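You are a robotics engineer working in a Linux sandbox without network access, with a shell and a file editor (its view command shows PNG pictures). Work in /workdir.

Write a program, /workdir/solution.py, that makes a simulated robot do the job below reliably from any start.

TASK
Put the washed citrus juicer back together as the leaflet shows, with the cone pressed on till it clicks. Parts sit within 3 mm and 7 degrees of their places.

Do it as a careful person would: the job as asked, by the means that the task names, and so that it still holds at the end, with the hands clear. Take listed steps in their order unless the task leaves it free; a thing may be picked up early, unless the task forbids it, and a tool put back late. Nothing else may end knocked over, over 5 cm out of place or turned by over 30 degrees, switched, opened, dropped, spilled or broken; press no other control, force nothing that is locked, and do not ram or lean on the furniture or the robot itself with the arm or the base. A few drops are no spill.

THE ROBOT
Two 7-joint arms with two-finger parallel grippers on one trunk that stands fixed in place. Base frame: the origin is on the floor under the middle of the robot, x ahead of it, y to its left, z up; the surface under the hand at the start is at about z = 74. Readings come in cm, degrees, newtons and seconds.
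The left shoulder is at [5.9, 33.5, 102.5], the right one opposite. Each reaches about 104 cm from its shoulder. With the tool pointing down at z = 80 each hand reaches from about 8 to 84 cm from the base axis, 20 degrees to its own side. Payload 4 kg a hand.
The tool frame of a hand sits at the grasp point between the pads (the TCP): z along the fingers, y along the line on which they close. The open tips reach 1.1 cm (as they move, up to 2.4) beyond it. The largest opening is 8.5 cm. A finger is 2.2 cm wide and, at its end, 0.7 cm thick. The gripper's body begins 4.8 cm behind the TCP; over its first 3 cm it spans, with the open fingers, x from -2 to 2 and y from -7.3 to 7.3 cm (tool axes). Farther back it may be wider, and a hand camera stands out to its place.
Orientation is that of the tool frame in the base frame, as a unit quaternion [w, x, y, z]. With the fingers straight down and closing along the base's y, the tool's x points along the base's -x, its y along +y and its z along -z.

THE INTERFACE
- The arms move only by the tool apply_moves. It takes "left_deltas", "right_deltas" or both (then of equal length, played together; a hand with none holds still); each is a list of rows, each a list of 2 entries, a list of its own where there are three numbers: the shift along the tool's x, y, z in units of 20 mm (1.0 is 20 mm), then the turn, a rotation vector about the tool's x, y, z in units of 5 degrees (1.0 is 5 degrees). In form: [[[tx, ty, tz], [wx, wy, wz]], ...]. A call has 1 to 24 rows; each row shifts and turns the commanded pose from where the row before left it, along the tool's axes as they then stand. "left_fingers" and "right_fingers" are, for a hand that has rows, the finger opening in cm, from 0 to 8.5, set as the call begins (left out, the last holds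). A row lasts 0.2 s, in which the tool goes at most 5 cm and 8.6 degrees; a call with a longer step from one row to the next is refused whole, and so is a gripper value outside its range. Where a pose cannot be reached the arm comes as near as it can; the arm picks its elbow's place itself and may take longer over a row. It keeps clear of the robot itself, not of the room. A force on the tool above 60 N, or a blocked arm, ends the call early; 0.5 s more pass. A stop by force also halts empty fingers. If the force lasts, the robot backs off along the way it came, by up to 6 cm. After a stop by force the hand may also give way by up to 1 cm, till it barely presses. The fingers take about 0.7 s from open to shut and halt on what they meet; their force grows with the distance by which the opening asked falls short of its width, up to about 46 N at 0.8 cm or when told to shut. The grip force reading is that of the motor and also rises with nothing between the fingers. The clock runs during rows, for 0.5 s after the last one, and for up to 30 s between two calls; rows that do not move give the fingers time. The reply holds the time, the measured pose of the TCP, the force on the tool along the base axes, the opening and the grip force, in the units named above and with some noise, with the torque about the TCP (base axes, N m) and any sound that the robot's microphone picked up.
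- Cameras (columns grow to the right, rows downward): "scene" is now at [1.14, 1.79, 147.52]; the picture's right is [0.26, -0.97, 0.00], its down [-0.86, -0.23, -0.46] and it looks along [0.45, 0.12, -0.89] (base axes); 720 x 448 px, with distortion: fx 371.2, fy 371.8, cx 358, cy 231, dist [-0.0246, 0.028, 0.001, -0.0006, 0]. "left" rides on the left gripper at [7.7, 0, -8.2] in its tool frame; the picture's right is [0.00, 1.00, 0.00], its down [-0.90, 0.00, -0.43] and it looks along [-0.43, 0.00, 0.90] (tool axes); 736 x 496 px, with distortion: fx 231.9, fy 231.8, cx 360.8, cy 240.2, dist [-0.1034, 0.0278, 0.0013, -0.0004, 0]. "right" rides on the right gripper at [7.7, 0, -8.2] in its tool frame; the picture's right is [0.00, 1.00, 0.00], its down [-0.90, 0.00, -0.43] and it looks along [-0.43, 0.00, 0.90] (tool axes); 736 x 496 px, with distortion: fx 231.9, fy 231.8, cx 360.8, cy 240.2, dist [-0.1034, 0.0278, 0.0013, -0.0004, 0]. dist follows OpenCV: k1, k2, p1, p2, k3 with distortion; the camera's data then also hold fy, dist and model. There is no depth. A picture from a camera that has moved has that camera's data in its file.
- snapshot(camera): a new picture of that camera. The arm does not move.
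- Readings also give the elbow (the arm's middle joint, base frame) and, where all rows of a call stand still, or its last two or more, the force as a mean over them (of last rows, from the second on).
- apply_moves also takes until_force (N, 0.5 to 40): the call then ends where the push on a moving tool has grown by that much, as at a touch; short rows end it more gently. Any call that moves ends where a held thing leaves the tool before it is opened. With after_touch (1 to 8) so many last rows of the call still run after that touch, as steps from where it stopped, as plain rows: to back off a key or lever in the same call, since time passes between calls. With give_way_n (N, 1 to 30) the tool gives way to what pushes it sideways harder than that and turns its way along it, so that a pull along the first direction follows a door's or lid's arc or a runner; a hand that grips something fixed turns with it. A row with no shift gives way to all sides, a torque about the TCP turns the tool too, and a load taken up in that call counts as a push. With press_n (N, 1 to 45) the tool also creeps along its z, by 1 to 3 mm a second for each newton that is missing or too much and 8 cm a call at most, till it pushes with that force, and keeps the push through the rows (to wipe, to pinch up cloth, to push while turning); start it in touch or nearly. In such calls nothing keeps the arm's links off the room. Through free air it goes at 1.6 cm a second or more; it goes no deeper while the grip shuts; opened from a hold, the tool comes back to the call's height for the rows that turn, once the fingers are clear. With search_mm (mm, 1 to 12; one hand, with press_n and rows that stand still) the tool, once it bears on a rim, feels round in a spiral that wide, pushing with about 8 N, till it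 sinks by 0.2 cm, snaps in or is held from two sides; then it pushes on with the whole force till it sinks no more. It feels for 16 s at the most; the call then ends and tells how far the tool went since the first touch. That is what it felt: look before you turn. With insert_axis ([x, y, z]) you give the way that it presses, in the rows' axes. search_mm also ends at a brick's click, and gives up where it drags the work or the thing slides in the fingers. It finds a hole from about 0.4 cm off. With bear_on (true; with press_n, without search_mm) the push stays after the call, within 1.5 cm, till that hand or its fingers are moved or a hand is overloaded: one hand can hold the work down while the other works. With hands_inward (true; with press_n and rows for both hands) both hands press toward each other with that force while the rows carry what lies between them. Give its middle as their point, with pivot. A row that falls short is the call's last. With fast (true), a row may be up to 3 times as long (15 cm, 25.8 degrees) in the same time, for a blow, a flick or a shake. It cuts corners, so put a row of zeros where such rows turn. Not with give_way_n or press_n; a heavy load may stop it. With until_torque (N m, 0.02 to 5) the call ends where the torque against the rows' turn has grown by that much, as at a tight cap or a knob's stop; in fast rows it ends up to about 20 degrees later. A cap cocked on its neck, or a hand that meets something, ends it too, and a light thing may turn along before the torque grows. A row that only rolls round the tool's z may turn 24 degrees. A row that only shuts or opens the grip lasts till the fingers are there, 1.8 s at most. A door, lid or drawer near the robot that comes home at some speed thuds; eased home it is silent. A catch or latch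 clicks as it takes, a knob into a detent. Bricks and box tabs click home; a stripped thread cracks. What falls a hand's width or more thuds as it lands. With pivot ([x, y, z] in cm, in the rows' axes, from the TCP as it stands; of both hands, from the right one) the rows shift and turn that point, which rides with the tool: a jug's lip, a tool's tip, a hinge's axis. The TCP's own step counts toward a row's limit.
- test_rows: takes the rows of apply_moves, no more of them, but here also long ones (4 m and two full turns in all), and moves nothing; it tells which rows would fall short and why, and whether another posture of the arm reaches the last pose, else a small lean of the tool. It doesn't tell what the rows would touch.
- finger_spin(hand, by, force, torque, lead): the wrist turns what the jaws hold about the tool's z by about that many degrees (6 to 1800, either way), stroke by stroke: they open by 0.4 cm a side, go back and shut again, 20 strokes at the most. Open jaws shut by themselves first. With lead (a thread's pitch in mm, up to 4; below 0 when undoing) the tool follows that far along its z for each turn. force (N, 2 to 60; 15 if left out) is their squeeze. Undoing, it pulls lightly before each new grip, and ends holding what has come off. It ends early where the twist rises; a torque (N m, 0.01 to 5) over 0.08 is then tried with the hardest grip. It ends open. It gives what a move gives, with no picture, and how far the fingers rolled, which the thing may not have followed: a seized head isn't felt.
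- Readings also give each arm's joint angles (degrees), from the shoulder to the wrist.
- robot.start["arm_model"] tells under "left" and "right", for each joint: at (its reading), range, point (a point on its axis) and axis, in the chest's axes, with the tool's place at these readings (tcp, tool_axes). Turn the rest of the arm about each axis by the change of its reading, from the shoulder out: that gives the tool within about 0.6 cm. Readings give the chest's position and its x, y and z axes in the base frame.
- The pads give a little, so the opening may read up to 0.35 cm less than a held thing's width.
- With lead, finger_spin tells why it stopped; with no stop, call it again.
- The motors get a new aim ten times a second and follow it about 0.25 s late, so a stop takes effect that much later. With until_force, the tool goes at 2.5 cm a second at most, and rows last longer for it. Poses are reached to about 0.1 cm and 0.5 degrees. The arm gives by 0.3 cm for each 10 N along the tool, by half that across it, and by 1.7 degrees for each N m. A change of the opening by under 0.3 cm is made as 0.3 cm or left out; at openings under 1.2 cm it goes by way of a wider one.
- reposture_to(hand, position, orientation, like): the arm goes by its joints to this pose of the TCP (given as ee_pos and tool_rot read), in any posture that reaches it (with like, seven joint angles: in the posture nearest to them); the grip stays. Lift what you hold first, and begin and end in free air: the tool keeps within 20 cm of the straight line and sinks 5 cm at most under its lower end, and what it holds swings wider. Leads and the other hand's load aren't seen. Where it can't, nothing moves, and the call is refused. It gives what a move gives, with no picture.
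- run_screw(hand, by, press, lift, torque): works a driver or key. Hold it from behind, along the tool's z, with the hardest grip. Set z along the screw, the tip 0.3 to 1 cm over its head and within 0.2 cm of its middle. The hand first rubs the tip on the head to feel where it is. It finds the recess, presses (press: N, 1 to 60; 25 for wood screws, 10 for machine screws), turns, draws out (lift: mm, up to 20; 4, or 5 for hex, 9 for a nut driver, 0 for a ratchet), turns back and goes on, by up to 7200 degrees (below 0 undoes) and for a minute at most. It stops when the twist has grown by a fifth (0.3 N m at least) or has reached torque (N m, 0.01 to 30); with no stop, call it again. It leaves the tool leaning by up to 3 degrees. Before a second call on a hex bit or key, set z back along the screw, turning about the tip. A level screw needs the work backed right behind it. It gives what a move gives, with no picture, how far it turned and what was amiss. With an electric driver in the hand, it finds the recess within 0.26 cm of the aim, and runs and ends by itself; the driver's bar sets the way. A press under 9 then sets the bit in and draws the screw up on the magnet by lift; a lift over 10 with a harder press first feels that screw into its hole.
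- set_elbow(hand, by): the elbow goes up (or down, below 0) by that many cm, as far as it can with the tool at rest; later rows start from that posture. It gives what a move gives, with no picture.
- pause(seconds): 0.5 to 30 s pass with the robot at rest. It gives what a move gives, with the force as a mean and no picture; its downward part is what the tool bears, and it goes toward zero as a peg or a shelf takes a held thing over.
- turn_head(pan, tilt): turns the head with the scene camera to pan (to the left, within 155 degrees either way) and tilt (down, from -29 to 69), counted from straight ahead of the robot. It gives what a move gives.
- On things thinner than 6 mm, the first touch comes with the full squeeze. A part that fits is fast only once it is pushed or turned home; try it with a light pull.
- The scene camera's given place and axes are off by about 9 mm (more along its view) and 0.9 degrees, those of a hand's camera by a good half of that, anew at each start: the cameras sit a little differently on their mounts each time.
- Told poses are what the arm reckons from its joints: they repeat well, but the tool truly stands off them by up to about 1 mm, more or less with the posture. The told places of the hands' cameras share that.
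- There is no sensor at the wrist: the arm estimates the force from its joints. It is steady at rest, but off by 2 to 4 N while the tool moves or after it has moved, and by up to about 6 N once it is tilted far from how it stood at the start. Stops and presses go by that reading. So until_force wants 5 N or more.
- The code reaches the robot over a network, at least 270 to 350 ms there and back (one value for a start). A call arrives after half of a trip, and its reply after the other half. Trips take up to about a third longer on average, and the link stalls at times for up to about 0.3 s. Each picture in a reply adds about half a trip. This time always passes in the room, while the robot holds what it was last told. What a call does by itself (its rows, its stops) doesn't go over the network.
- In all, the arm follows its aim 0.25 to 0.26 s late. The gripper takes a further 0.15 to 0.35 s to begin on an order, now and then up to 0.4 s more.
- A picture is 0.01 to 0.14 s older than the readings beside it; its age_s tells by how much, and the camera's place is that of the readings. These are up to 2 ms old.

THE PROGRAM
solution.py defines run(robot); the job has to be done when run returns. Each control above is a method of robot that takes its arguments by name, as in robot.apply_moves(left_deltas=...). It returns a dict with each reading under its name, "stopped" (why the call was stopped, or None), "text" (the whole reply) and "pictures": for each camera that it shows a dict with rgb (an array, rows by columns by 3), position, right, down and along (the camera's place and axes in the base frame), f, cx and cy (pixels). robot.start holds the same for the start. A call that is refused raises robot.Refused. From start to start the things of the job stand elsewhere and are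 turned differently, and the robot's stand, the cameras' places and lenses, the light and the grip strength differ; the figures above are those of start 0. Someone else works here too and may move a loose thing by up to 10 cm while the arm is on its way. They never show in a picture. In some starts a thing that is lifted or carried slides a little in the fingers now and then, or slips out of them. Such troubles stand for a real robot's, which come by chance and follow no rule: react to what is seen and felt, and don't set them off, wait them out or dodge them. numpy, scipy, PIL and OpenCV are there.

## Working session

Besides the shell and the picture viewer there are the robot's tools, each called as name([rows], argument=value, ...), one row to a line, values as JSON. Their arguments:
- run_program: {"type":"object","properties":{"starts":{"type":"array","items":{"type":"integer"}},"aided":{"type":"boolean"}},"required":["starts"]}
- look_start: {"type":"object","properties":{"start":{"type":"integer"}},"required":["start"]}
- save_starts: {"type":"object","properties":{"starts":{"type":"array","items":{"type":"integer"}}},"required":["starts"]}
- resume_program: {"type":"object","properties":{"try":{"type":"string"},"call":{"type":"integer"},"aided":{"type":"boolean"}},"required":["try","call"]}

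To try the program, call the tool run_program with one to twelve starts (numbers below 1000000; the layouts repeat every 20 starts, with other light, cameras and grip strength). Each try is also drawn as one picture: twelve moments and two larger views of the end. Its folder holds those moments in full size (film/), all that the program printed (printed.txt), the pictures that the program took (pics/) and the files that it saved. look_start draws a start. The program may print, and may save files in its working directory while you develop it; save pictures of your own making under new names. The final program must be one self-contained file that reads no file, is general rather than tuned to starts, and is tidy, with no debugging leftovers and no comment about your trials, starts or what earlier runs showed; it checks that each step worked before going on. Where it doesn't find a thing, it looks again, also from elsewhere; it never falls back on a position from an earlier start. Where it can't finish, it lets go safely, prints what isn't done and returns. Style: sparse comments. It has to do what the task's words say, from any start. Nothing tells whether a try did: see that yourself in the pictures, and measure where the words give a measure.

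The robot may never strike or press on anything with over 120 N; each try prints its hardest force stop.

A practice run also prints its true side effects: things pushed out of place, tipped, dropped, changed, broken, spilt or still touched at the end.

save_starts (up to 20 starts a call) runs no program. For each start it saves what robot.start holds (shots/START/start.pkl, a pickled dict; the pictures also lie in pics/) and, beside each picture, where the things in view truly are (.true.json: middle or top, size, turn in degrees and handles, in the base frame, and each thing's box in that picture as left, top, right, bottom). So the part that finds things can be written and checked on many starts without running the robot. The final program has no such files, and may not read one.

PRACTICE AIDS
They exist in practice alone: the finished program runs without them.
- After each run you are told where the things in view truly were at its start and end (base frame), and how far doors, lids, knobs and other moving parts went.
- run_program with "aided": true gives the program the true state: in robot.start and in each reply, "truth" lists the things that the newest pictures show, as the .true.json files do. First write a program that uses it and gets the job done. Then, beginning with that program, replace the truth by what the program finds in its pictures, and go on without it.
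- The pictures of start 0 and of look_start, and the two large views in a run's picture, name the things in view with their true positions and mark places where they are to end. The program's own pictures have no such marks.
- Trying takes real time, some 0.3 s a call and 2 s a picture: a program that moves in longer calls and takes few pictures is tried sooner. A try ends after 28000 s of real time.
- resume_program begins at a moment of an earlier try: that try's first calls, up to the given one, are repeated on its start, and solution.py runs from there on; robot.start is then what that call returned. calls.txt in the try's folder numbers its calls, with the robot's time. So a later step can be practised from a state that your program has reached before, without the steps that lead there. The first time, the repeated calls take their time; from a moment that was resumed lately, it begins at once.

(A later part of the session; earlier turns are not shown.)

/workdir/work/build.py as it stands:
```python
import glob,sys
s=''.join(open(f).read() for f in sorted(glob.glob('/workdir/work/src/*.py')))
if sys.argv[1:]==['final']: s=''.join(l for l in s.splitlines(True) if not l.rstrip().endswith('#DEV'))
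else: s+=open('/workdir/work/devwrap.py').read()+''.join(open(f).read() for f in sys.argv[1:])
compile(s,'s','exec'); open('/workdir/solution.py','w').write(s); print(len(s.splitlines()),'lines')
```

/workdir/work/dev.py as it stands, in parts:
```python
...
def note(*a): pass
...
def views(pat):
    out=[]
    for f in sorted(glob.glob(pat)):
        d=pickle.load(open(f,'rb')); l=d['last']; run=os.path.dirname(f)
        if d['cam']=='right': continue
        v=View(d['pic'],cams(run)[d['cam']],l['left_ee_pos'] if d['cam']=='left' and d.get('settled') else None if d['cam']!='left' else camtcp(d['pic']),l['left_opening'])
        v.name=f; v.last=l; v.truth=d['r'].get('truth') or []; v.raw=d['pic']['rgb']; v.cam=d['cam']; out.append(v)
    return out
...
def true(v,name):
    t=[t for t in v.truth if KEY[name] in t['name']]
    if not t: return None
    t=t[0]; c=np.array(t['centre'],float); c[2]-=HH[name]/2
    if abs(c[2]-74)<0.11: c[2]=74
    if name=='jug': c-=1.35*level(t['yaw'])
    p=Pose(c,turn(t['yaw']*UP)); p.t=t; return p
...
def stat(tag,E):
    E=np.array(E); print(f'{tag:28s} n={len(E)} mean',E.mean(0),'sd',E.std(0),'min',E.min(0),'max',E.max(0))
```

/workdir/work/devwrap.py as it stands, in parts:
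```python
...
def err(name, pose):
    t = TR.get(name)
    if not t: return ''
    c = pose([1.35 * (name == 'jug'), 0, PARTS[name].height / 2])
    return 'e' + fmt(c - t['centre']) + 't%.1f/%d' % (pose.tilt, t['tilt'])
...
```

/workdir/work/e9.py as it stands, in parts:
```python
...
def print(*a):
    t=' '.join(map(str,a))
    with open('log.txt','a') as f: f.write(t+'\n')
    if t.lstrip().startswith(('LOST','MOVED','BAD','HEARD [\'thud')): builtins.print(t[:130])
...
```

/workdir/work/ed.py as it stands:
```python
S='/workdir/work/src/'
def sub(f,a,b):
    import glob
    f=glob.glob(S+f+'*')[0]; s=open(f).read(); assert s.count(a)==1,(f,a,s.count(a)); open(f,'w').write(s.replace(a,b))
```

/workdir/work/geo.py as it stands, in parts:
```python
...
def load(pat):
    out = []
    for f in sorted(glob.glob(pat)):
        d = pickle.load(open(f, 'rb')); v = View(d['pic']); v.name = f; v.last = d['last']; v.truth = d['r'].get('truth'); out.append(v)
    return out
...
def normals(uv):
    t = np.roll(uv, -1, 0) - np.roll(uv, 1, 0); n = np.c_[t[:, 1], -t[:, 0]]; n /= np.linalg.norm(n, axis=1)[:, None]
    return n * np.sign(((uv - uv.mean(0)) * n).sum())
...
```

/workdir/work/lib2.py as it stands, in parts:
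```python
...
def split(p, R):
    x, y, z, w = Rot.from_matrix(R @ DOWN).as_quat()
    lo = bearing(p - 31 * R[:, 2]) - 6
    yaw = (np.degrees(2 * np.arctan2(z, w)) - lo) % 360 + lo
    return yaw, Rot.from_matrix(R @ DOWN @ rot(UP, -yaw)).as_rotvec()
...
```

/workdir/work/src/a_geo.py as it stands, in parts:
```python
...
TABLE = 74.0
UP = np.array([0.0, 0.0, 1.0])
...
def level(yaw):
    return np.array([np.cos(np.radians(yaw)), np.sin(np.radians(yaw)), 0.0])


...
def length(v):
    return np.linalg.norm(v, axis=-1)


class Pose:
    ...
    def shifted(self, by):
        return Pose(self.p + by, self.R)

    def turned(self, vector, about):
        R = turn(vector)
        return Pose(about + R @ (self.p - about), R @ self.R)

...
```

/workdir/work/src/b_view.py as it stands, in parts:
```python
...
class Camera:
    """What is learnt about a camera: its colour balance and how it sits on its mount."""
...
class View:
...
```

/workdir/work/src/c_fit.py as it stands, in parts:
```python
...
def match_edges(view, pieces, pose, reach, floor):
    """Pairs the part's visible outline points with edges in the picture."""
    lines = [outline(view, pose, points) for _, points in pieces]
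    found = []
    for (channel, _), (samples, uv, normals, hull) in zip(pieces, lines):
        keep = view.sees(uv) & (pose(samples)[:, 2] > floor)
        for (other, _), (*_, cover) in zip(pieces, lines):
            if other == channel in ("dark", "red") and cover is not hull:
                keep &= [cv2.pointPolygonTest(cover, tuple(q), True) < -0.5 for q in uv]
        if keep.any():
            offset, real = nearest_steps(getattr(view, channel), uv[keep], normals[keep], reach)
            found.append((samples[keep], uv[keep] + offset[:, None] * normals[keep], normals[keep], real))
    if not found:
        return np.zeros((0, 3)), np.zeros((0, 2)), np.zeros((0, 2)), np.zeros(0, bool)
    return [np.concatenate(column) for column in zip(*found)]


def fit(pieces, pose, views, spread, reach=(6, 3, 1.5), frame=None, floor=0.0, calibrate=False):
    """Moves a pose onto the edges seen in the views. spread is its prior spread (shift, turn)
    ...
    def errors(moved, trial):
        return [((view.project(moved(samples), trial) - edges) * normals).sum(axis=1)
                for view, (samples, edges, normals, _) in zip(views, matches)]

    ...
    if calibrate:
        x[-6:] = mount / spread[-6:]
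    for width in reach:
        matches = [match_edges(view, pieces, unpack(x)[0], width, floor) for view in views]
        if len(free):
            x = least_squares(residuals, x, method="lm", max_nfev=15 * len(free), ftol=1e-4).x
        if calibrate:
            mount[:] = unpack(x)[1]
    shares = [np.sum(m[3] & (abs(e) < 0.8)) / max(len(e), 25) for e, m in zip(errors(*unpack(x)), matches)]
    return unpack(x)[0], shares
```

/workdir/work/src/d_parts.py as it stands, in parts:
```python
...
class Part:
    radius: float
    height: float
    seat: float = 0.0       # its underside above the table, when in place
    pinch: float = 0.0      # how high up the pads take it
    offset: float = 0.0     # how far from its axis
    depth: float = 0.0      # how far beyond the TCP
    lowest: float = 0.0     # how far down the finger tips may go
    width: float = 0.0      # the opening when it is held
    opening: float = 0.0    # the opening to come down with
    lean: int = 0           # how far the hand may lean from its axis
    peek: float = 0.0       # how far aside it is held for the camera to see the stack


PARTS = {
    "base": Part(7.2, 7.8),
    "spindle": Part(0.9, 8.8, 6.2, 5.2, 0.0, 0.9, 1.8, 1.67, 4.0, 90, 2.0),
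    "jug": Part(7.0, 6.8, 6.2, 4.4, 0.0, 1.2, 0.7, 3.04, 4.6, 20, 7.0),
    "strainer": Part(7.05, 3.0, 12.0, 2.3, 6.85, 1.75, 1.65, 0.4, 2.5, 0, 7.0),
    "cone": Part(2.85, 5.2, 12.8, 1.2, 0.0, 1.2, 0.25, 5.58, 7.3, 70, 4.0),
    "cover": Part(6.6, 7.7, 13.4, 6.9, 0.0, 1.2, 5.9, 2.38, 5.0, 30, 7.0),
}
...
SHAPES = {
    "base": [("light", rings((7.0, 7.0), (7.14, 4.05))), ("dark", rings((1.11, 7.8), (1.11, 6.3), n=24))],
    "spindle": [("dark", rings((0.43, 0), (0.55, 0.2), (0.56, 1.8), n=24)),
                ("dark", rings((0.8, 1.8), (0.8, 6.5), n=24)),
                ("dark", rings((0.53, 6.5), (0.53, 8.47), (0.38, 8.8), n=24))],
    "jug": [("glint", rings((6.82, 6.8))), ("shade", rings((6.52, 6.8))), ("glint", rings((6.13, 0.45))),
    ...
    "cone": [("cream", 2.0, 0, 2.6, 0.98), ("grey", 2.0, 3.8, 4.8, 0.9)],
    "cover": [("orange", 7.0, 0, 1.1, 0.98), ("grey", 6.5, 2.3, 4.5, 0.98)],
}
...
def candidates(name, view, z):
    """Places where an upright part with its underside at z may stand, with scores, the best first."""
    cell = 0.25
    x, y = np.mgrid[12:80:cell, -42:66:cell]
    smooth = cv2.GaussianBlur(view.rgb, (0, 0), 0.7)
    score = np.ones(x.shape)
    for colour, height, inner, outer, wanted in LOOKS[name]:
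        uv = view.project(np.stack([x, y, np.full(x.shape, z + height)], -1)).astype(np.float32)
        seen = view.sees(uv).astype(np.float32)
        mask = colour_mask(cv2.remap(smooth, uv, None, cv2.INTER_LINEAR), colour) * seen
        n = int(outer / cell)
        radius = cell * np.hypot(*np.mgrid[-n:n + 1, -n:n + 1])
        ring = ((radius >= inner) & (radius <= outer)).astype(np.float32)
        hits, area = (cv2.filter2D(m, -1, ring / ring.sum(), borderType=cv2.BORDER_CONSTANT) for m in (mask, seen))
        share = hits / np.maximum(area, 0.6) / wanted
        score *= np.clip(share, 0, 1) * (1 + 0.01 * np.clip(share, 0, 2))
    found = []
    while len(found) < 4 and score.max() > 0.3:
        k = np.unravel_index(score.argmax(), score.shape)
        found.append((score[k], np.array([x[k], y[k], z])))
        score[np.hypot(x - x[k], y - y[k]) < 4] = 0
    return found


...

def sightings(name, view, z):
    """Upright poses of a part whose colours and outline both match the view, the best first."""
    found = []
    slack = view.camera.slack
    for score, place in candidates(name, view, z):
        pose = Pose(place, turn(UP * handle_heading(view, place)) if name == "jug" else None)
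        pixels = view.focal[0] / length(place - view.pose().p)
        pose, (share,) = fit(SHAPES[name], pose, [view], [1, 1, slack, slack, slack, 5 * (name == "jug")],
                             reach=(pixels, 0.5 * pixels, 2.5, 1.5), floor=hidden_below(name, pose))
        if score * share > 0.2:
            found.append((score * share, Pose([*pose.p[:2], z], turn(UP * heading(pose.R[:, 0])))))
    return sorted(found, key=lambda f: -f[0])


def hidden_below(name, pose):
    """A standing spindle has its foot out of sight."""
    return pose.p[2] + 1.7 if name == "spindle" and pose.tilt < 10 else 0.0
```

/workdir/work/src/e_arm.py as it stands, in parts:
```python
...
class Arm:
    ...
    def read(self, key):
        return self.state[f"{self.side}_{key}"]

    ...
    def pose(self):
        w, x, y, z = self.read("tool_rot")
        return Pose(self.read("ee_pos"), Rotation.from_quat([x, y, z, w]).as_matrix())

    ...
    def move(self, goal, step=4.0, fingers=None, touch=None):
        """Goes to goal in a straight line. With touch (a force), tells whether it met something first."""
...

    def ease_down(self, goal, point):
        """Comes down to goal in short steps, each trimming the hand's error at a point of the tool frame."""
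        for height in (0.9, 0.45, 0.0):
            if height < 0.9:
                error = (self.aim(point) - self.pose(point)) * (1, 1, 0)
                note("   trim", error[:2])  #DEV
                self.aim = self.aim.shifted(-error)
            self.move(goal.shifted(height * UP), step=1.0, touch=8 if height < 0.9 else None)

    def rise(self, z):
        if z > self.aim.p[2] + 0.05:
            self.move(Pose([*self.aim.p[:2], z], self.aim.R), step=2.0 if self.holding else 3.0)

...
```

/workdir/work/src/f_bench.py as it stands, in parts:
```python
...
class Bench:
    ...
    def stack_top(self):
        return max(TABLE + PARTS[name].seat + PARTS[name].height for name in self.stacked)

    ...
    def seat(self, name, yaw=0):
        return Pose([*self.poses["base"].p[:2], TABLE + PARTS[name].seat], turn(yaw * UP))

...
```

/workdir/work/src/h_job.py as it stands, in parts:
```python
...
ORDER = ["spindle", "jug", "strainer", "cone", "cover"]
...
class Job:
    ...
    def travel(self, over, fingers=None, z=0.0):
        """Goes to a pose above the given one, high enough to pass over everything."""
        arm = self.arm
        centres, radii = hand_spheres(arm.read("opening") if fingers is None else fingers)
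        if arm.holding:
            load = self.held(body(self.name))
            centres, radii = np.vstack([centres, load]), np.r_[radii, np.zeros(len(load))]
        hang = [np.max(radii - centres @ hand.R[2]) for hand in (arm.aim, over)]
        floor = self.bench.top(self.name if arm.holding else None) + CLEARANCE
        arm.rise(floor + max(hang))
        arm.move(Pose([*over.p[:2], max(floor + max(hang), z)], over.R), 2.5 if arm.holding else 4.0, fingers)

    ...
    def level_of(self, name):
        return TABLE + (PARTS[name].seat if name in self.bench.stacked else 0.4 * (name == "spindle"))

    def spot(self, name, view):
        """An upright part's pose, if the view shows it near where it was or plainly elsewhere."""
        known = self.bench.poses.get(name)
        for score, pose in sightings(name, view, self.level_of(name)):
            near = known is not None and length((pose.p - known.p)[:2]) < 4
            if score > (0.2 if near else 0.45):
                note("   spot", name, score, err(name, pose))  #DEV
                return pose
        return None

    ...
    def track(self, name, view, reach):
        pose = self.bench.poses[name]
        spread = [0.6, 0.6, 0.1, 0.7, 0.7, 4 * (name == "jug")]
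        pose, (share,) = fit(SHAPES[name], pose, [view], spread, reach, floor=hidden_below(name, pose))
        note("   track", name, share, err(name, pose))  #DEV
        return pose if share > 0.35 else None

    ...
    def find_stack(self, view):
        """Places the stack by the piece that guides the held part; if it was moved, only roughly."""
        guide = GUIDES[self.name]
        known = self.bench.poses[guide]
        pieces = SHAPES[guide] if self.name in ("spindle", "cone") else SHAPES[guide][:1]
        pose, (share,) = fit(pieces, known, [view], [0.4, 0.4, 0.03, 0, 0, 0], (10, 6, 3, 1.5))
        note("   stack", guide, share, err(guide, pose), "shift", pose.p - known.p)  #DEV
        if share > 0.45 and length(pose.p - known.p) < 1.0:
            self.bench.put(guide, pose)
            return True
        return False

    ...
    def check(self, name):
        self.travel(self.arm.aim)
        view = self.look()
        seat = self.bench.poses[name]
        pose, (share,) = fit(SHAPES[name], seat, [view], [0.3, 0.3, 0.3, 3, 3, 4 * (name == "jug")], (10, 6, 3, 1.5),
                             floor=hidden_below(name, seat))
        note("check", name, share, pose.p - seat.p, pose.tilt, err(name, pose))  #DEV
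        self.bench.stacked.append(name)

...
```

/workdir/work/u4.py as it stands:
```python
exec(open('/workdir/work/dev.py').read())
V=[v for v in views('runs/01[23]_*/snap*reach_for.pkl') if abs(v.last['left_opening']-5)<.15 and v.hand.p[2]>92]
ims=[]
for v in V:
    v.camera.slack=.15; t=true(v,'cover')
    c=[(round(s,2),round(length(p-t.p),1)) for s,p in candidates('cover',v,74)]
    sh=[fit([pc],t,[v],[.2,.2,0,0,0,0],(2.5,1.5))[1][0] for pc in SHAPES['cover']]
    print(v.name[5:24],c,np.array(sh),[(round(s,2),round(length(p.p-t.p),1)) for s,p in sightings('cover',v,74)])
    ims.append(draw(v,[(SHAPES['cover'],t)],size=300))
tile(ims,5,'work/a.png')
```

View /workdir/work/a.png

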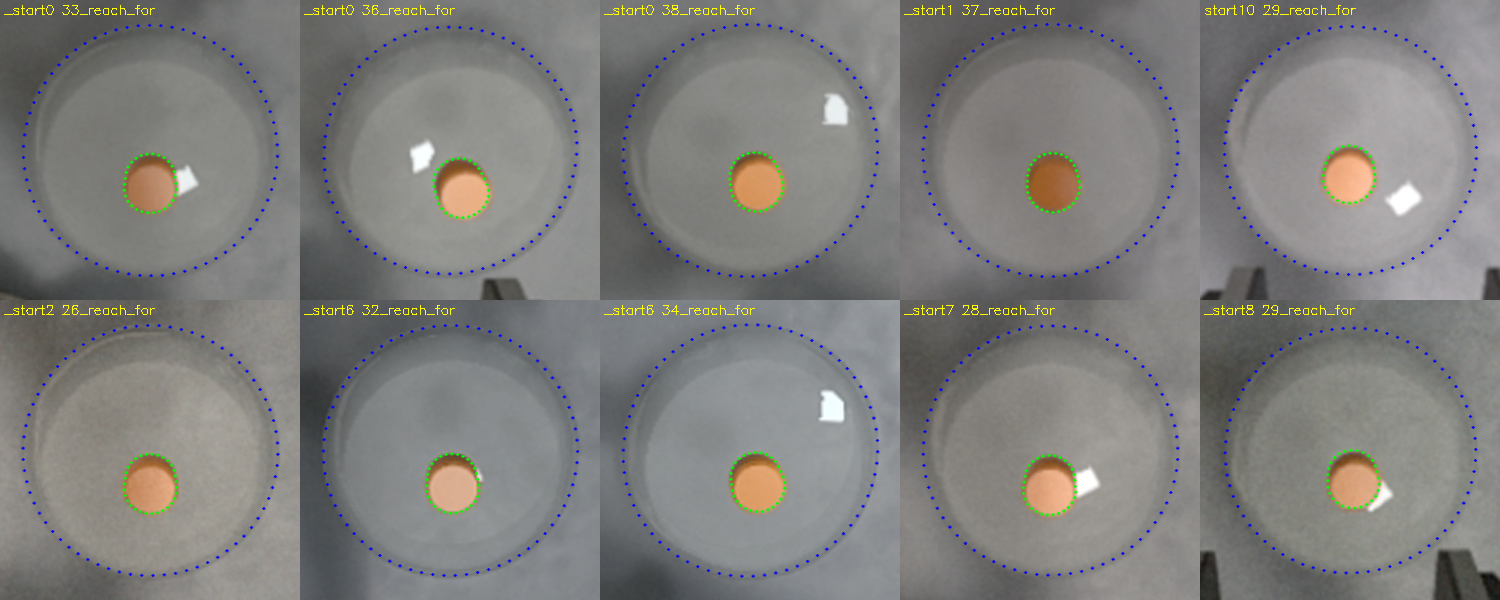

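```bash
cd /workdir; python - <<'E'
exec(open('/workdir/work/ed.py').read())
sub('d','''"cover": [("orange", 7.0, 0, 1.1, 0.98)''','''"cover": [("peach", 7.0, 0, 1.1, 0.98)''')
sub('d','''            "wood":''','''            "peach": (warm > 0.28) & (yellow > 0.33) & (yellow < 0.8),
            "wood":''')
sub('d','def sightings(name, view, z):','def sightings(name, view, z, known=None):')
sub('d','''    for score, place in candidates(name, view, z):
''','''    for score, place in candidates(name, view, z) + ([(0.4, np.r_[known.p[:2], z])] if known else []):
''')
sub('h','sightings(name, view, self.level_of(name)):\n            near','sightings(name, view, self.level_of(name), known):\n            near')
sub('c','''    found = []
    for (channel, _), (samples''','''    found = [(np.zeros((0, 3)), np.zeros((0, 2)), np.zeros((0, 2)), np.zeros(0, bool), np.zeros(0, str))]
    for (channel, _), (samples''')
sub('c','''            found.append((samples[keep], uv[keep] + offset[:, None] * normals[keep], normals[keep], real))
    if not found:
        return np.zeros((0, 3)), np.zeros((0, 2)), np.zeros((0, 2)), np.zeros(0, bool)
    return [np.concatenate(column) for column in zip(*found)]
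''','''            edges = uv[keep] + offset[:, None] * normals[keep]
            found.append((samples[keep], edges, normals[keep], real, np.full(len(real), channel)))
    return [np.concatenate(column) for column in zip(*found)]


def share_found(hits, channels):
    """The share of the outline that lies on edges; no channel outweighs the others by its length."""
    _, index, counts = np.unique(channels, return_inverse=True, return_counts=True)
    weights = np.minimum(30 / counts, 1)[index]
    return hits @ weights / max(weights.sum(), 25)
''')
sub('c','(samples, edges, normals, _) in','(samples, edges, normals, *_) in')
sub('c','[np.sum(m[3] & (abs(e) < 0.8)) / max(len(e), 25) for','[share_found(m[3] & (abs(e) < 0.8), m[4]) for')
E
cat > work/t6.py <<'E'
exec(open('/workdir/work/dev.py').read())
from multiprocessing import Pool
def one(s):
    st=pickle.load(open(f'/workdir/shots/{s}/start.pkl','rb')); pic=st['pictures']['scene']; v=View(pic,Camera(pic))
    T=json.load(open(glob.glob(f'/workdir/shots/{s}/pics/*scene.true.json')[0])); v.truth=T if isinstance(T,list) else T['things']
    out=[]
    for n in PARTS:
        t=true(v,n); S=sightings(n,v,74.4 if n=='spindle' else 74)
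        out.append([max([sc for sc,p in S if length(p.p-t.p)<3.5]+[0]),max([sc for sc,p in S if length(p.p-t.p)>=3.5]+[0])])
    return out
if __name__=='__main__':
    ss=sorted(int(os.path.basename(d)) for d in glob.glob('/workdir/shots/*'))
    R=np.array(Pool(2).map(one,ss))
    for k,n in enumerate(PARTS): print(n,'true min',np.sort(R[:,k,0])[:4],'false max',np.sort(R[:,k,1])[-4:],'wrong',[ss[i] for i in np.flatnonzero(R[:,k,1]>=R[:,k,0])])
E
python work/t6.py; python work/u4.py | sed 's/np.float64//g' | sed 's/.*\] \[\[*(/(/' 
```

```text
base true min [0.84 0.86 0.88 0.89] false max [0.34 0.35 0.36 0.39] wrong []
spindle true min [0.53 0.53 0.57 0.61] false max [0.   0.   0.   0.31] wrong []
jug true min [0.61 0.67 0.75 0.77] false max [0.   0.   0.21 0.22] wrong []
strainer true min [0.88 0.9  0.94 0.96] false max [0. 0. 0. 0.] wrong []
cone true min [0.88 0.9  0.9  0.92] false max [0.45 0.46 0.47 0.51] wrong []
cover true min [0.51 0.64 0.66 0.69] false max [0.32 0.37 0.37 0.39] wrong []
((0.57), (0.0))]
((0.41), (0.1))]
((0.52), (0.1))]
((0.62), (0.1))]
((0.5), (0.0))]
((0.74), (0.2))]
((0.49), (0.1))]
((0.67), (0.2)), ((0.22), (23.9))]
((0.64), (0.2))]
((0.59), (0.0))]
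```

```bash
cd /workdir; cat > work/u5.py <<'E'
exec(open('/workdir/work/dev.py').read())
for n in ORDER:
    V=[v for v in views('runs/01[23]_*/snap*check.pkl') if abs(v.last['left_opening']-PARTS[n].width-1.4)<.12]
    for tag,d,tl in (('true',[.1,0,0],0),('high .5',[0,0,-.5],0),('tilt5',[0,0,-.5],5),('absent',[4,3,0],0)):
        E=[]
        for k,v in enumerate(V):
            t=true(v,n); s0=t.shifted(d).turned(tl*level(k*77),t.p)
            p,(s,)=fit(SHAPES[n],s0,[v],[.3,.3,.05,.3,.3,4*(n=='jug')],(6,3,1.5),floor=hidden_below(n,t))
            E.append(np.r_[length((p.p-t.p)[:2]),s])
        stat(n+' '+tag,E)
E
python work/u5.py
```

```text
spindle true                 n=7 mean [0.07 0.79] sd [0.04 0.06] min [0.02 0.65] max [0.13 0.82]
spindle high .5              n=7 mean [0.43 0.8 ] sd [0.16 0.09] min [0.06 0.67] max [0.6  0.92]
spindle tilt5                n=7 mean [0.37 0.5 ] sd [0.16 0.12] min [0.07 0.31] max [0.59 0.64]
spindle absent               n=7 mean [5.01 0.05] sd [0.16 0.04] min [4.71 0.  ] max [5.21 0.14]
jug true                     n=7 mean [0.07 0.52] sd [0.03 0.06] min [0.02 0.39] max [0.1  0.58]
jug high .5                  n=7 mean [0.29 0.43] sd [0.06 0.06] min [0.18 0.3 ] max [0.37 0.49]
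jug tilt5                    n=7 mean [0.24 0.32] sd [0.06 0.06] min [0.18 0.22] max [0.35 0.4 ]
jug absent                   n=7 mean [4.97 0.12] sd [0.08 0.02] min [4.81 0.09] max [5.12 0.15]
strainer true                n=7 mean [0.09 0.82] sd [0.03 0.03] min [0.02 0.78] max [0.13 0.85]
strainer high .5             n=7 mean [0.14 0.52] sd [0.06 0.18] min [0.07 0.27] max [0.28 0.71]
strainer tilt5               n=7 mean [0.19 0.32] sd [0.06 0.06] min [0.11 0.25] max [0.32 0.42]
strainer absent              n=7 mean [4.87 0.19] sd [0.13 0.04] min [4.73 0.12] max [5.13 0.24]
cone true                    n=7 mean [0.05 0.78] sd [0.04 0.04] min [0.01 0.71] max [0.12 0.83]
cone high .5                 n=7 mean [0.25 0.48] sd [0.06 0.02] min [0.13 0.44] max [0.33 0.52]
cone tilt5                   n=7 mean [0.26 0.51] sd [0.07 0.04] min [0.15 0.46] max [0.33 0.57]
cone absent                  n=7 mean [5.03 0.31] sd [0.2  0.04] min [4.62 0.25] max [5.33 0.36]
cover true                   n=7 mean [0.09 0.73] sd [0.04 0.05] min [0.04 0.66] max [0.15 0.79]
cover high .5                n=7 mean [0.21 0.39] sd [0.08 0.03] min [0.13 0.32] max [0.37 0.42]
cover tilt5                  n=7 mean [0.31 0.34] sd [0.16 0.06] min [0.07 0.25] max [0.65 0.43]
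cover absent                 n=7 mean [4.83 0.15] sd [0.12 0.03] min [4.67 0.11] max [5.08 0.18]
```

```bash
cd /workdir; python - <<'E'
exec(open('/workdir/work/ed.py').read())
sub('d','''    radius: float
    height: float
''','''    radius: float
    height: float
    proof: float            # the share of its outline that has to be found to trust a pose
''')
sub('d','Part(7.2, 7.8)','Part(7.2, 7.8, 0.5)')
sub('d','Part(0.9, 8.8,','Part(0.9, 8.8, 0.4,')
sub('d','Part(7.0, 6.8,','Part(7.0, 6.8, 0.28,')
sub('d','Part(7.05, 3.0,','Part(7.05, 3.0, 0.5,')
sub('d','Part(2.85, 5.2,','Part(2.85, 5.2, 0.5,')
sub('d','Part(6.6, 7.7,','Part(6.6, 7.7, 0.42,')
s=open(S+'e_arm.py').read()
a=s.index('    def ease_down'); b=s.index('    def rise')
s=s[:a]+'''    def lower(self, goal, point, heights):
        """Comes down to these heights over goal, each time trimming the hand's error at a point of the
        tool frame. Tells whether it met something."""
        self.move(goal.shifted((heights[0] + 0.45) * UP), step=1.5)
        for height in heights:
            error = (self.aim(point) - self.pose(point)) * (1, 1, 0)
            self.aim = self.aim.shifted(-0.8 * error)
            if self.move(goal.shifted(height * UP), step=0.4, touch=7):
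                return True
        return False

'''+s[b:]
open(S+'e_arm.py','w').write(s)
sub('h','''        arm = self.arm
        entry = self.bench.stack_top() + 0.3 - TABLE - PARTS[self.name].seat
        arm.ease_down(goal.shifted(entry * UP), self.held.p)
        touched = arm.move(goal.shifted(-0.9 * UP), step=0.4, touch=7)
''','''        arm, part = self.arm, PARTS[self.name]
        entry = self.bench.stack_top() + 0.3 - TABLE - part.seat
        stops = [h for h in (2.4, 1.9, 1.2, 0.5) if h < entry - 0.4 and part.radius > 5]
        touched = arm.lower(goal, self.held.p, [entry + 0.45, entry, *stops, -0.9])
''')
sub('h','''        pieces = SHAPES[guide] if self.name in ("spindle", "cone") else SHAPES[guide][:1]
''','''        pieces = SHAPES[guide] if self.name in ("spindle", "cone") else SHAPES[guide][:1]
        if self.name == "strainer":
            pieces = pieces + [("dark", points + PARTS["spindle"].seat * UP) for _, points in SHAPES["spindle"][1:]]
''')
sub('h','return pose if share > 0.35 else None','return pose if share > PARTS[name].proof else None')
sub('h','(0.2 if near else 0.45)','(0.2 if near else 0.55)')
sub('h','[0.3, 0.3, 0.3, 3, 3, 4 * (name == "jug")], (10, 6, 3, 1.5),','[0.3, 0.3, 0.05, 0.3, 0.3, 4 * (name == "jug")],')
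sub('h','''        note("check", name, share, pose.p - seat.p, pose.tilt, err(name, pose))  #DEV
''','''        note("check" if share > PARTS[name].proof and length(pose.p - seat.p) < 0.4 else "CHECK", name, share, pose.p - seat.p, err(name, pose))  #DEV
''')
E
cat > work/res.py <<'E'
# end state from the last aided snapshot of each run
import sys,glob,pickle,numpy as np
KEY=dict(base='motor',spindle='drive',jug='juice jug',strainer='strainer',cone='cone',cover='dust cover')
Z=dict(spindle=84.6,jug=83.6,strainer=87.5,cone=89.3,cover=91.2)
for run in sorted(sum((glob.glob('/workdir/runs/'+p) for p in sys.argv[1:]),[]),key=lambda r:(r.split('/')[-1][:3],int(r.split('start')[-1]))):
    T={}
    for f in sorted(glob.glob(run+'/snap*'),key=lambda f:int(f.split('snap_')[1].split('_')[0]))[-3:]:
        for t in pickle.load(open(f,'rb'))['r'].get('truth') or []:
            for n,w in KEY.items():
                if w in t['name']: T[n]=t
    o=[]
    for n in Z:
        if n not in T or 'base' not in T: o.append(n[:3]+' ?'); continue
        c=np.array(T[n]['centre'])-np.r_[T['base']['centre'][:2],Z[n]]
        if n=='jug': c[:2]-=1.35*np.array([np.cos(np.radians(T[n]['yaw'])),np.sin(np.radians(T[n]['yaw']))])
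        o.append('%s %.2f%s%s'%(n[:3],np.hypot(*c[:2]),' dz%.1f'%c[2] if abs(c[2])>.05 else '',' t%d'%T[n]['tilt'] if T[n]['tilt'] else '')+(' hex%+d'%((T[n]['yaw']-T['base']['yaw']+30)%60-30) if n=='spindle' else ''))
    L=open(run+'/log.txt').read()
    print(run.split('/')[-1],' | '.join(o),'snap' if 'heard snap' in L else 'NOSNAP')
E
python work/build.py
```

```text
1061 lines
```

run_program(starts=[11,12,13,14,15,16,17,18,19,3,4,9], aided=true)

```text
start 11: the program ran to its end; ended at 304 s after 158 calls; force stops 0; side effects: none; picture: runs/014_start11/film.png
truly, at the start (base frame, cm): juicer motor base middle [54.8, 5.8, 77.9], turned -85.0 degrees; drive spindle middle [36.5, 25.4, 78.8], turned -112.0 degrees; juice jug middle [39.4, -15.9, 77.4], turned -128.0 degrees; pulp strainer middle [55.6, 32.4, 75.5], turned -82.0 degrees; dust cover middle [34.6, 9.7, 77.8], turned -180.0 degrees; reamer cone middle [42.0, 38.4, 76.6], turned 70.0 degrees; spindle holder middle [36.5, 25.4, 75.0], turned -112.0 degrees; ice pack middle [39.5, -46.5, 75.1], turned -90.0 degrees; short divider middle [52.3, -55.0, 77.4], turned -90.0 degrees; long divider middle [56.4, -55.0, 77.4], turned -90.0 degrees; peg rack middle [54.5, -55.0, 75.5], turned -90.0 degrees; dressing pot middle [40.5, -56.0, 76.0], turned -90.0 degrees; leaflet middle [80.1, -0.6, 87.3], turned -85.0 degrees
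truly, at the end (base frame, cm): juicer motor base middle [54.7, 5.8, 77.9], turned -86.0 degrees; juice jug middle [54.7, 4.5, 83.6], turned -91.0 degrees; pulp strainer middle [54.8, 5.8, 87.5], turned -81.0 degrees; dust cover middle [54.9, 5.8, 91.2], turned -180.0 degrees; reamer cone middle [54.7, 5.8, 89.3], turned 71.0 degrees; spindle holder middle [36.4, 25.4, 75.0], turned -112.0 degrees; ice pack middle [39.5, -46.5, 75.1], turned -90.0 degrees; dressing pot middle [40.5, -56.0, 76.0], turned -90.0 degrees; short divider middle [52.3, -55.0, 77.4], turned -90.0 degrees; long divider middle [56.4, -55.0, 77.4], turned -90.0 degrees; peg rack middle [54.5, -55.0, 75.5], turned -90.0 degrees
AGAIN cone

start 12: the program ran to its end; ended at 303 s after 166 calls; force stops 0; side effects: none; picture: runs/014_start12/film.png
truly, at the start (base frame, cm): juicer motor base middle [51.4, 13.9, 77.9], turned -113.0 degrees; drive spindle middle [42.1, 38.6, 78.8], turned -72.0 degrees; juice jug middle [36.2, -7.9, 77.4], turned 178.0 degrees; pulp strainer middle [62.1, 45.9, 75.5], turned -84.0 degrees; dust cover middle [57.1, -10.0, 77.8], turned -89.0 degrees; reamer cone middle [46.3, 48.8, 76.6], turned 35.0 degrees; spindle holder middle [42.1, 38.6, 75.0], turned -72.0 degrees; ice pack middle [39.5, -36.5, 75.1], turned -90.0 degrees; leaflet middle [80.3, 13.8, 87.3], turned -92.0 degrees; short divider middle [52.3, -45.0, 77.4], turned -90.0 degrees
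truly, at the end (base frame, cm): juicer motor base middle [51.4, 13.9, 77.9], turned -113.0 degrees; drive spindle middle [51.4, 13.9, 84.6], turned -113.0 degrees; juice jug middle [51.4, 12.6, 83.6], turned -88.0 degrees; pulp strainer middle [51.4, 13.9, 87.5], turned -83.0 degrees; dust cover middle [51.4, 13.8, 91.2], turned -76.0 degrees; reamer cone middle [51.4, 13.9, 89.3], turned 34.0 degrees; dressing pot middle [40.5, -46.0, 76.0], turned -90.0 degrees; short divider middle [52.3, -45.0, 77.4], turned -90.0 degrees; ice pack middle [39.5, -36.5, 75.1], turned -90.0 degrees; spindle holder middle [42.1, 38.5, 75.0], turned -72.0 degrees; long divider middle [56.4, -45.0, 77.4], turned -90.0 degrees; peg rack middle [54.5, -45.0, 75.5], turned -90.0 degrees; lunch box middle [49.5, -65.5, 77.0], turned -90.0 degrees
DROPPED cover [56.86 -9.75 98.86] snap

start 13: the program ran to its end; ended at 261 s after 137 calls; force stops 0; side effects: none; picture: runs/014_start13/film.png
truly, at the start (base frame, cm): juicer motor base middle [36.3, 10.4, 77.9], turned -90.0 degrees; drive spindle middle [29.9, 24.5, 78.8], turned -88.0 degrees; juice jug middle [29.4, -9.9, 77.4], turned -95.0 degrees; pulp strainer middle [50.3, 32.1, 75.5], turned 100.0 degrees; dust cover middle [56.0, -6.4, 77.8], turned -83.0 degrees; reamer cone middle [29.8, 38.7, 76.6], turned 76.0 degrees; leaflet middle [69.9, 24.5, 87.3], turned -89.0 degrees; spindle holder middle [29.9, 24.5, 75.0], turned -88.0 degrees
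truly, at the end (base frame, cm): juicer motor base middle [36.2, 10.5, 77.9], turned -95.0 degrees; juice jug middle [36.2, 9.2, 83.6], turned -91.0 degrees; pulp strainer middle [36.2, 10.4, 87.5], turned 101.0 degrees; dust cover middle [36.2, 10.4, 91.2], turned -83.0 degrees; reamer cone middle [36.2, 10.5, 89.3], turned 76.0 degrees; dressing pot middle [35.5, -51.0, 76.0], turned -90.0 degrees; short divider middle [47.3, -50.0, 77.4], turned -90.0 degrees; ice pack middle [34.5, -41.5, 75.1], turned -90.0 degrees; spindle holder middle [29.9, 24.5, 75.0], turned -88.0 degrees; long divider middle [51.4, -50.0, 77.4], turned -90.0 degrees; peg rack middle [49.5, -50.0, 75.5], turned -90.0 degrees; leaflet middle [69.9, 24.5, 87.3], turned -89.0 degrees; lunch box middle [44.5, -70.5, 77.0], turned -90.0 degrees

start 14: the program ran to its end; ended at 257 s after 139 calls; force stops 0; side effects: none; picture: runs/014_start14/film.png
truly, at the start (base frame, cm): juicer motor base middle [43.9, 2.9, 77.9], turned 180.0 degrees; drive spindle middle [30.5, 21.5, 78.8], turned -63.0 degrees; juice jug middle [32.6, -17.3, 77.4], turned -83.0 degrees; pulp strainer middle [45.1, 26.8, 75.5], turned 6.0 degrees; dust cover middle [50.6, -20.9, 77.8], turned -90.0 degrees; reamer cone middle [31.8, 9.1, 76.6], turned -5.0 degrees; spindle holder middle [30.5, 21.5, 75.0], turned -63.0 degrees; leaflet middle [72.7, 7.7, 87.3], turned -83.0 degrees; ice pack middle [34.5, -51.5, 75.1], turned -90.0 degrees; short divider middle [47.3, -60.0, 77.4], turned -90.0 degrees; long divider middle [51.4, -60.0, 77.4], turned -90.0 degrees; peg rack middle [49.5, -60.0, 75.5], turned -90.0 degrees
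truly, at the end (base frame, cm): juicer motor base middle [43.9, 2.9, 77.9], turned 178.0 degrees; juice jug middle [44.0, 1.6, 83.6], turned -90.0 degrees; pulp strainer middle [44.0, 2.9, 87.5], turned 7.0 degrees; dust cover middle [44.0, 2.9, 91.2], turned -80.0 degrees; reamer cone middle [43.9, 2.9, 89.3], turned -5.0 degrees; ice pack middle [34.5, -51.5, 75.1], turned -90.0 degrees; spindle holder middle [30.5, 21.5, 75.0], turned -63.0 degrees; dressing pot middle [35.5, -61.0, 76.0], turned -90.0 degrees; short divider middle [47.3, -60.0, 77.4], turned -90.0 degrees; long divider middle [51.4, -60.0, 77.4], turned -90.0 degrees; peg rack middle [49.5, -60.0, 75.5], turned -90.0 degrees

start 15: the program ran to its end; ended at 307 s after 164 calls; force stops 0; side effects: none; picture: runs/014_start15/film.png
truly, at the start (base frame, cm): juicer motor base middle [49.9, 17.3, 77.9], turned 5.0 degrees; drive spindle middle [32.0, 28.9, 78.8], turned -73.0 degrees; juice jug middle [35.1, -4.4, 77.4], turned -82.0 degrees; pulp strainer middle [47.3, 48.3, 75.5], turned -123.0 degrees; dust cover middle [54.7, -12.4, 77.8], turned 8.0 degrees; reamer cone middle [56.0, 33.8, 76.6], turned -180.0 degrees; spindle holder middle [32.0, 28.9, 75.0], turned -73.0 degrees; leaflet middle [77.4, 13.9, 87.3], turned -85.0 degrees; ice pack middle [39.5, -36.5, 75.1], turned -90.0 degrees
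truly, at the end (base frame, cm): juicer motor base middle [49.9, 17.3, 77.9], turned 4.0 degrees; drive spindle middle [49.9, 17.3, 84.6], turned -116.0 degrees; juice jug middle [49.9, 15.9, 83.6], turned -90.0 degrees; pulp strainer middle [49.9, 17.3, 87.5], turned -124.0 degrees; dust cover middle [49.9, 17.3, 91.2], turned 28.0 degrees; reamer cone middle [49.9, 17.3, 89.3], turned 161.0 degrees; dressing pot middle [40.5, -46.0, 76.0], turned -90.0 degrees; spindle holder middle [32.0, 28.9, 75.0], turned -73.0 degrees; short divider middle [52.3, -45.0, 77.4], turned -90.0 degrees; ice pack middle [39.5, -36.5, 75.1], turned -90.0 degrees; long divider middle [56.4, -45.0, 77.4], turned -90.0 degrees; peg rack middle [54.5, -45.0, 75.5], turned -90.0 degrees; lunch box middle [49.5, -65.5, 77.0], turned -90.0 degrees
AGAIN jug

start 16: the program ran to its end; ended at 271 s after 146 calls; force stops 0; side effects: none; picture: runs/014_start16/film.png
truly, at the start (base frame, cm): juicer motor base middle [44.6, 14.6, 77.9], turned -83.0 degrees; drive spindle middle [29.9, 30.3, 78.8], turned -116.0 degrees; juice jug middle [31.4, -6.0, 77.4], turned 6.0 degrees; pulp strainer middle [49.5, 38.6, 75.5], turned 136.0 degrees; dust cover middle [50.7, -4.0, 77.8], turned -95.0 degrees; reamer cone middle [27.2, 42.9, 76.6], turned -38.0 degrees; spindle holder middle [29.9, 30.3, 75.0], turned -116.0 degrees; ice pack middle [34.5, -36.5, 75.1], turned -90.0 degrees; leaflet middle [70.8, 13.1, 87.3], turned -91.0 degrees; short divider middle [47.3, -45.0, 77.4], turned -90.0 degrees; long divider middle [51.4, -45.0, 77.4], turned -90.0 degrees
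truly, at the end (base frame, cm): juicer motor base middle [44.7, 14.6, 77.9], turned -83.0 degrees; drive spindle middle [44.7, 14.6, 84.6], turned -146.0 degrees; juice jug middle [44.7, 13.2, 83.6], turned -88.0 degrees; pulp strainer middle [44.6, 14.5, 87.5], turned 146.0 degrees; dust cover middle [44.6, 14.4, 91.2], turned -95.0 degrees; reamer cone middle [44.7, 14.6, 89.3], turned -38.0 degrees; dressing pot middle [35.5, -46.0, 76.0], turned -90.0 degrees; short divider middle [47.3, -45.0, 77.4], turned -90.0 degrees; spindle holder middle [29.9, 30.4, 75.0], turned -116.0 degrees; long divider middle [51.4, -45.0, 77.4], turned -90.0 degrees; ice pack middle [34.5, -36.5, 75.1], turned -90.0 degrees; peg rack middle [49.5, -45.0, 75.5], turned -90.0 degrees; lunch box middle [44.5, -65.5, 77.0], turned -90.0 degrees; leaflet middle [70.8, 13.1, 87.3], turned -91.0 degrees

start 17: the program ran to its end; ended at 331 s after 180 calls; force stops 0; side effects: none; picture: runs/014_start17/film.png
truly, at the start (base frame, cm): juicer motor base middle [47.2, 19.2, 77.9], turned -156.0 degrees; drive spindle middle [30.9, 33.7, 78.8], turned -101.0 degrees; juice jug middle [32.6, -6.2, 77.4], turned -106.0 degrees; pulp strainer middle [46.7, 40.1, 75.5], turned -119.0 degrees; dust cover middle [50.7, -5.5, 77.8], turned 81.0 degrees; reamer cone middle [28.5, 17.2, 76.6], turned -143.0 degrees; leaflet middle [73.7, 9.2, 87.3], turned -96.0 degrees; spindle holder middle [30.9, 33.7, 75.0], turned -101.0 degrees; ice pack middle [34.5, -36.5, 75.1], turned -90.0 degrees; long divider middle [51.4, -45.0, 77.4], turned -90.0 degrees; short divider middle [47.3, -45.0, 77.4], turned -90.0 degrees; peg rack middle [49.5, -45.0, 75.5], turned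 -90.0 degrees; dressing pot middle [35.5, -46.0, 76.0], turned -90.0 degrees
truly, at the end (base frame, cm): juicer motor base middle [47.5, 18.9, 77.9], turned -146.0 degrees; drive spindle middle [47.5, 18.9, 84.6], turned -146.0 degrees; juice jug middle [47.4, 17.6, 83.6], turned -90.0 degrees; pulp strainer middle [47.5, 18.9, 87.5], turned -115.0 degrees; dust cover middle [47.6, 18.9, 91.2], turned 82.0 degrees; reamer cone middle [47.5, 18.9, 89.3], turned -144.0 degrees; dressing pot middle [35.5, -46.0, 76.0], turned -90.0 degrees; short divider middle [47.3, -45.0, 77.4], turned -90.0 degrees; spindle holder middle [31.0, 33.7, 75.0], turned -101.0 degrees; long divider middle [51.4, -45.0, 77.4], turned -90.0 degrees; ice pack middle [34.5, -36.5, 75.1], turned -90.0 degrees; peg rack middle [49.5, -45.0, 75.5], turned -90.0 degrees; lunch box middle [44.5, -65.5, 77.0], turned -90.0 degrees
MISSED spindle the spindle did not go down to its seat

start 18: the program ran to its end; ended at 303 s after 159 calls; force stops 0; side effects: none; picture: runs/014_start18/film.png
truly, at the start (base frame, cm): juicer motor base middle [54.8, 14.5, 77.9], turned -85.0 degrees; drive spindle middle [35.0, 30.7, 78.8], turned -87.0 degrees; juice jug middle [38.9, -6.1, 77.4], turned -89.0 degrees; pulp strainer middle [57.7, 33.6, 75.5], turned -12.0 degrees; dust cover middle [60.2, -16.7, 77.8], turned -3.0 degrees; reamer cone middle [37.6, 51.5, 76.6], turned 163.0 degrees; spindle holder middle [35.0, 30.7, 75.0], turned -87.0 degrees; ice pack middle [44.5, -36.5, 75.1], turned -90.0 degrees; leaflet middle [83.2, 20.0, 87.3], turned -97.0 degrees; dressing pot middle [45.5, -46.0, 76.0], turned -90.0 degrees; short divider middle [57.3, -45.0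, 77.4], turned -90.0 degrees
truly, at the end (base frame, cm): juicer motor base middle [54.6, 14.4, 77.9], turned -88.0 degrees; drive spindle middle [54.6, 14.4, 84.6], turned -88.0 degrees; juice jug middle [54.7, 13.0, 83.6], turned -90.0 degrees; pulp strainer middle [54.6, 14.5, 87.5], turned -14.0 degrees; dust cover middle [54.6, 14.5, 91.2], turned 20.0 degrees; reamer cone middle [54.6, 14.4, 89.3], turned 163.0 degrees; spindle holder middle [35.0, 30.7, 75.0], turned -87.0 degrees; dressing pot middle [45.5, -46.0, 76.0], turned -90.0 degrees; ice pack middle [44.5, -36.5, 75.1], turned -90.0 degrees; short divider middle [57.3, -45.0, 77.4], turned -90.0 degrees; long divider middle [61.4, -45.0, 77.4], turned -90.0 degrees; peg rack middle [59.5, -45.0, 75.5], turned -90.0 degrees; lunch box middle [54.5, -65.5, 77.0], turned -90.0 degrees
TOUCHED strainer [0.27 0.50 4.51]
AGAIN strainer
DROPPED strainer [50.81 33.56 88.41]

start 19: the program ran to its end; ended at 161 s after 90 calls; force stops 0; side effects: none; picture: runs/014_start19/film.png
truly, at the start (base frame, cm): juicer motor base middle [45.2, 9.1, 77.9], turned 87.0 degrees; drive spindle middle [30.6, 19.7, 78.8], turned -60.0 degrees; juice jug middle [28.4, -3.5, 77.4], turned -88.0 degrees; pulp strainer middle [54.6, 44.0, 75.5], turned 178.0 degrees; dust cover middle [45.8, -9.7, 77.8], turned -22.0 degrees; reamer cone middle [41.8, 30.2, 76.6], turned -37.0 degrees; leaflet middle [75.2, 10.3, 87.3], turned -92.0 degrees; spindle holder middle [30.6, 19.7, 75.0], turned -60.0 degrees; ice pack middle [34.5, -41.5, 75.1], turned -90.0 degrees; short divider middle [47.3, -50.0, 77.4], turned -90.0 degrees; long divider middle [51.4, -50.0, 77.4], turned -90.0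 degrees; peg rack middle [49.5, -50.0, 75.5], turned -90.0 degrees; dressing pot middle [35.5, -51.0, 76.0], turned -90.0 degrees
truly, at the end (base frame, cm): juicer motor base middle [53.6, 9.4, 77.9], turned 88.0 degrees; drive spindle middle [58.0, 10.6, 81.2], turned 101.0 degrees; juice jug middle [28.4, -3.5, 77.4], turned -88.0 degrees; pulp strainer middle [54.6, 44.0, 75.5], turned 178.0 degrees; dust cover middle [45.8, -9.7, 77.8], turned -22.0 degrees; reamer cone middle [41.8, 30.2, 76.6], turned -37.0 degrees; dressing pot middle [35.5, -51.0, 76.0], turned -90.0 degrees; short divider middle [47.3, -50.0, 77.4], turned -90.0 degrees; ice pack middle [34.5, -41.5, 75.1], turned -90.0 degrees; spindle holder middle [30.5, 19.7, 75.0], turned -60.0 degrees; long divider middle [51.4, -50.0, 77.4], turned -90.0 degrees; peg rack middle [49.5, -50.0, 75.5], turned -90.0 degrees; lunch box middle [44.5, -70.5, 77.0], turned -90.0 degrees
MOVED base
MISSED spindle the spindle did not go down to its seat
DROPPED spindle [53.43 9.40 89.96] 
SEARCH spindle
Stopped: the spindle was not found.
Not in place: spindle, jug, strainer, cone, cover.
The cone was not heard to click.

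start 3: the program ran to its end; ended at 283 s after 152 calls; force stops 0; side effects: none; picture: runs/014_start3/film.png
truly, at the start (base frame, cm): juicer motor base middle [55.2, 9.0, 77.9], turned 106.0 degrees; drive spindle middle [37.7, 22.7, 78.8], turned -101.0 degrees; juice jug middle [36.5, 5.9, 77.4], turned 91.0 degrees; pulp strainer middle [56.6, 34.3, 75.5], turned -62.0 degrees; dust cover middle [51.6, -14.8, 77.8], turned 72.0 degrees; reamer cone middle [38.7, 36.5, 76.6], turned 93.0 degrees; spindle holder middle [37.7, 22.7, 75.0], turned -101.0 degrees; ice pack middle [39.5, -46.5, 75.1], turned -90.0 degrees; short divider middle [52.3, -55.0, 77.4], turned -90.0 degrees; long divider middle [56.4, -55.0, 77.4], turned -90.0 degrees; peg rack middle [54.5, -55.0, 75.5], turned -90.0 degrees; dressing pot middle [40.5, -56.0, 76.0], turned -90.0 degrees
truly, at the end (base frame, cm): juicer motor base middle [55.2, 9.0, 77.9], turned 105.0 degrees; drive spindle middle [55.2, 9.0, 84.6], turned -136.0 degrees; juice jug middle [55.2, 7.6, 83.6], turned -90.0 degrees; pulp strainer middle [55.2, 9.1, 87.5], turned -51.0 degrees; dust cover middle [55.3, 9.2, 91.2], turned 72.0 degrees; reamer cone middle [55.2, 9.0, 89.3], turned 92.0 degrees; ice pack middle [39.5, -46.5, 75.1], turned -90.0 degrees; spindle holder middle [37.7, 22.7, 75.0], turned -101.0 degrees; dressing pot middle [40.5, -56.0, 76.0], turned -90.0 degrees; short divider middle [52.3, -55.0, 77.4], turned -90.0 degrees; long divider middle [56.4, -55.0, 77.4], turned -90.0 degrees; peg rack middle [54.5, -55.0, 75.5], turned -90.0 degrees

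start 4: the program ran to its end; ended at 292 s after 152 calls; force stops 0; side effects: none; picture: runs/014_start4/film.png
truly, at the start (base frame, cm): juicer motor base middle [35.5, 11.0, 77.9], turned -76.0 degrees; drive spindle middle [29.2, 29.4, 78.8], turned -87.0 degrees; juice jug middle [34.0, -9.0, 77.4], turned 90.0 degrees; pulp strainer middle [51.1, 30.9, 75.5], turned -28.0 degrees; dust cover middle [53.7, -13.1, 77.8], turned 95.0 degrees; reamer cone middle [27.9, 46.3, 76.6], turned 39.0 degrees; spindle holder middle [29.2, 29.4, 75.0], turned -87.0 degrees; ice pack middle [34.5, -41.5, 75.1], turned -90.0 degrees; leaflet middle [73.7, 13.9, 87.3], turned -89.0 degrees; short divider middle [47.3, -50.0, 77.4], turned -90.0 degrees; long divider middle [51.4, -50.0, 77.4], turned -90.0 degrees
truly, at the end (base frame, cm): juicer motor base middle [31.9, 17.8, 77.9], turned -87.0 degrees; drive spindle middle [31.9, 17.8, 84.6], turned -87.0 degrees; juice jug middle [31.9, 16.4, 83.6], turned -90.0 degrees; pulp strainer middle [32.0, 17.7, 87.5], turned 3.0 degrees; dust cover middle [32.1, 17.8, 91.2], turned 92.0 degrees; reamer cone middle [31.9, 17.8, 89.3], turned 40.0 degrees; dressing pot middle [35.5, -51.0, 76.0], turned -90.0 degrees; short divider middle [47.3, -50.0, 77.4], turned -90.0 degrees; ice pack middle [34.5, -41.5, 75.1], turned -90.0 degrees; spindle holder middle [29.2, 29.4, 75.0], turned -87.0 degrees; long divider middle [51.4, -50.0, 77.4], turned -90.0 degrees; peg rack middle [49.5, -50.0, 75.5], turned -90.0 degrees; lunch box middle [44.5, -70.5, 77.0], turned -90.0 degrees
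MOVED base
DROPPED strainer [45.06 27.47 87.09]

start 9: the program ran to its end; ended at 272 s after 141 calls; force stops 0; side effects: none; picture: runs/014_start9/film.png
truly, at the start (base frame, cm): juicer motor base middle [44.9, 12.5, 77.9], turned -89.0 degrees; drive spindle middle [35.0, 25.0, 78.8], turned -81.0 degrees; juice jug middle [30.9, -7.0, 77.4], turned 86.0 degrees; pulp strainer middle [31.9, 40.0, 75.5], turned 84.0 degrees; dust cover middle [47.7, -6.5, 77.8], turned -81.0 degrees; reamer cone middle [27.9, 14.8, 76.6], turned 156.0 degrees; spindle holder middle [35.0, 25.0, 75.0], turned -81.0 degrees; leaflet middle [72.8, 9.1, 87.3], turned -76.0 degrees
truly, at the end (base frame, cm): juicer motor base middle [45.2, 12.6, 77.9], turned -96.0 degrees; drive spindle middle [45.3, 12.6, 84.6], turned -96.0 degrees; juice jug middle [45.3, 11.2, 83.6], turned -90.0 degrees; pulp strainer middle [45.3, 12.7, 87.5], turned 85.0 degrees; dust cover middle [45.4, 12.7, 91.2], turned -78.0 degrees; reamer cone middle [45.3, 12.6, 89.3], turned 155.0 degrees; dressing pot middle [35.5, -51.0, 76.0], turned -90.0 degrees; short divider middle [47.3, -50.0, 77.4], turned -90.0 degrees; spindle holder middle [35.0, 25.0, 75.0], turned -81.0 degrees; ice pack middle [34.5, -41.5, 75.1], turned -90.0 degrees; long divider middle [51.4, -50.0, 77.4], turned -90.0 degrees; peg rack middle [49.5, -50.0, 75.5], turned -90.0 degrees; lunch box middle [44.5, -70.5, 77.0], turned -90.0 degrees
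```

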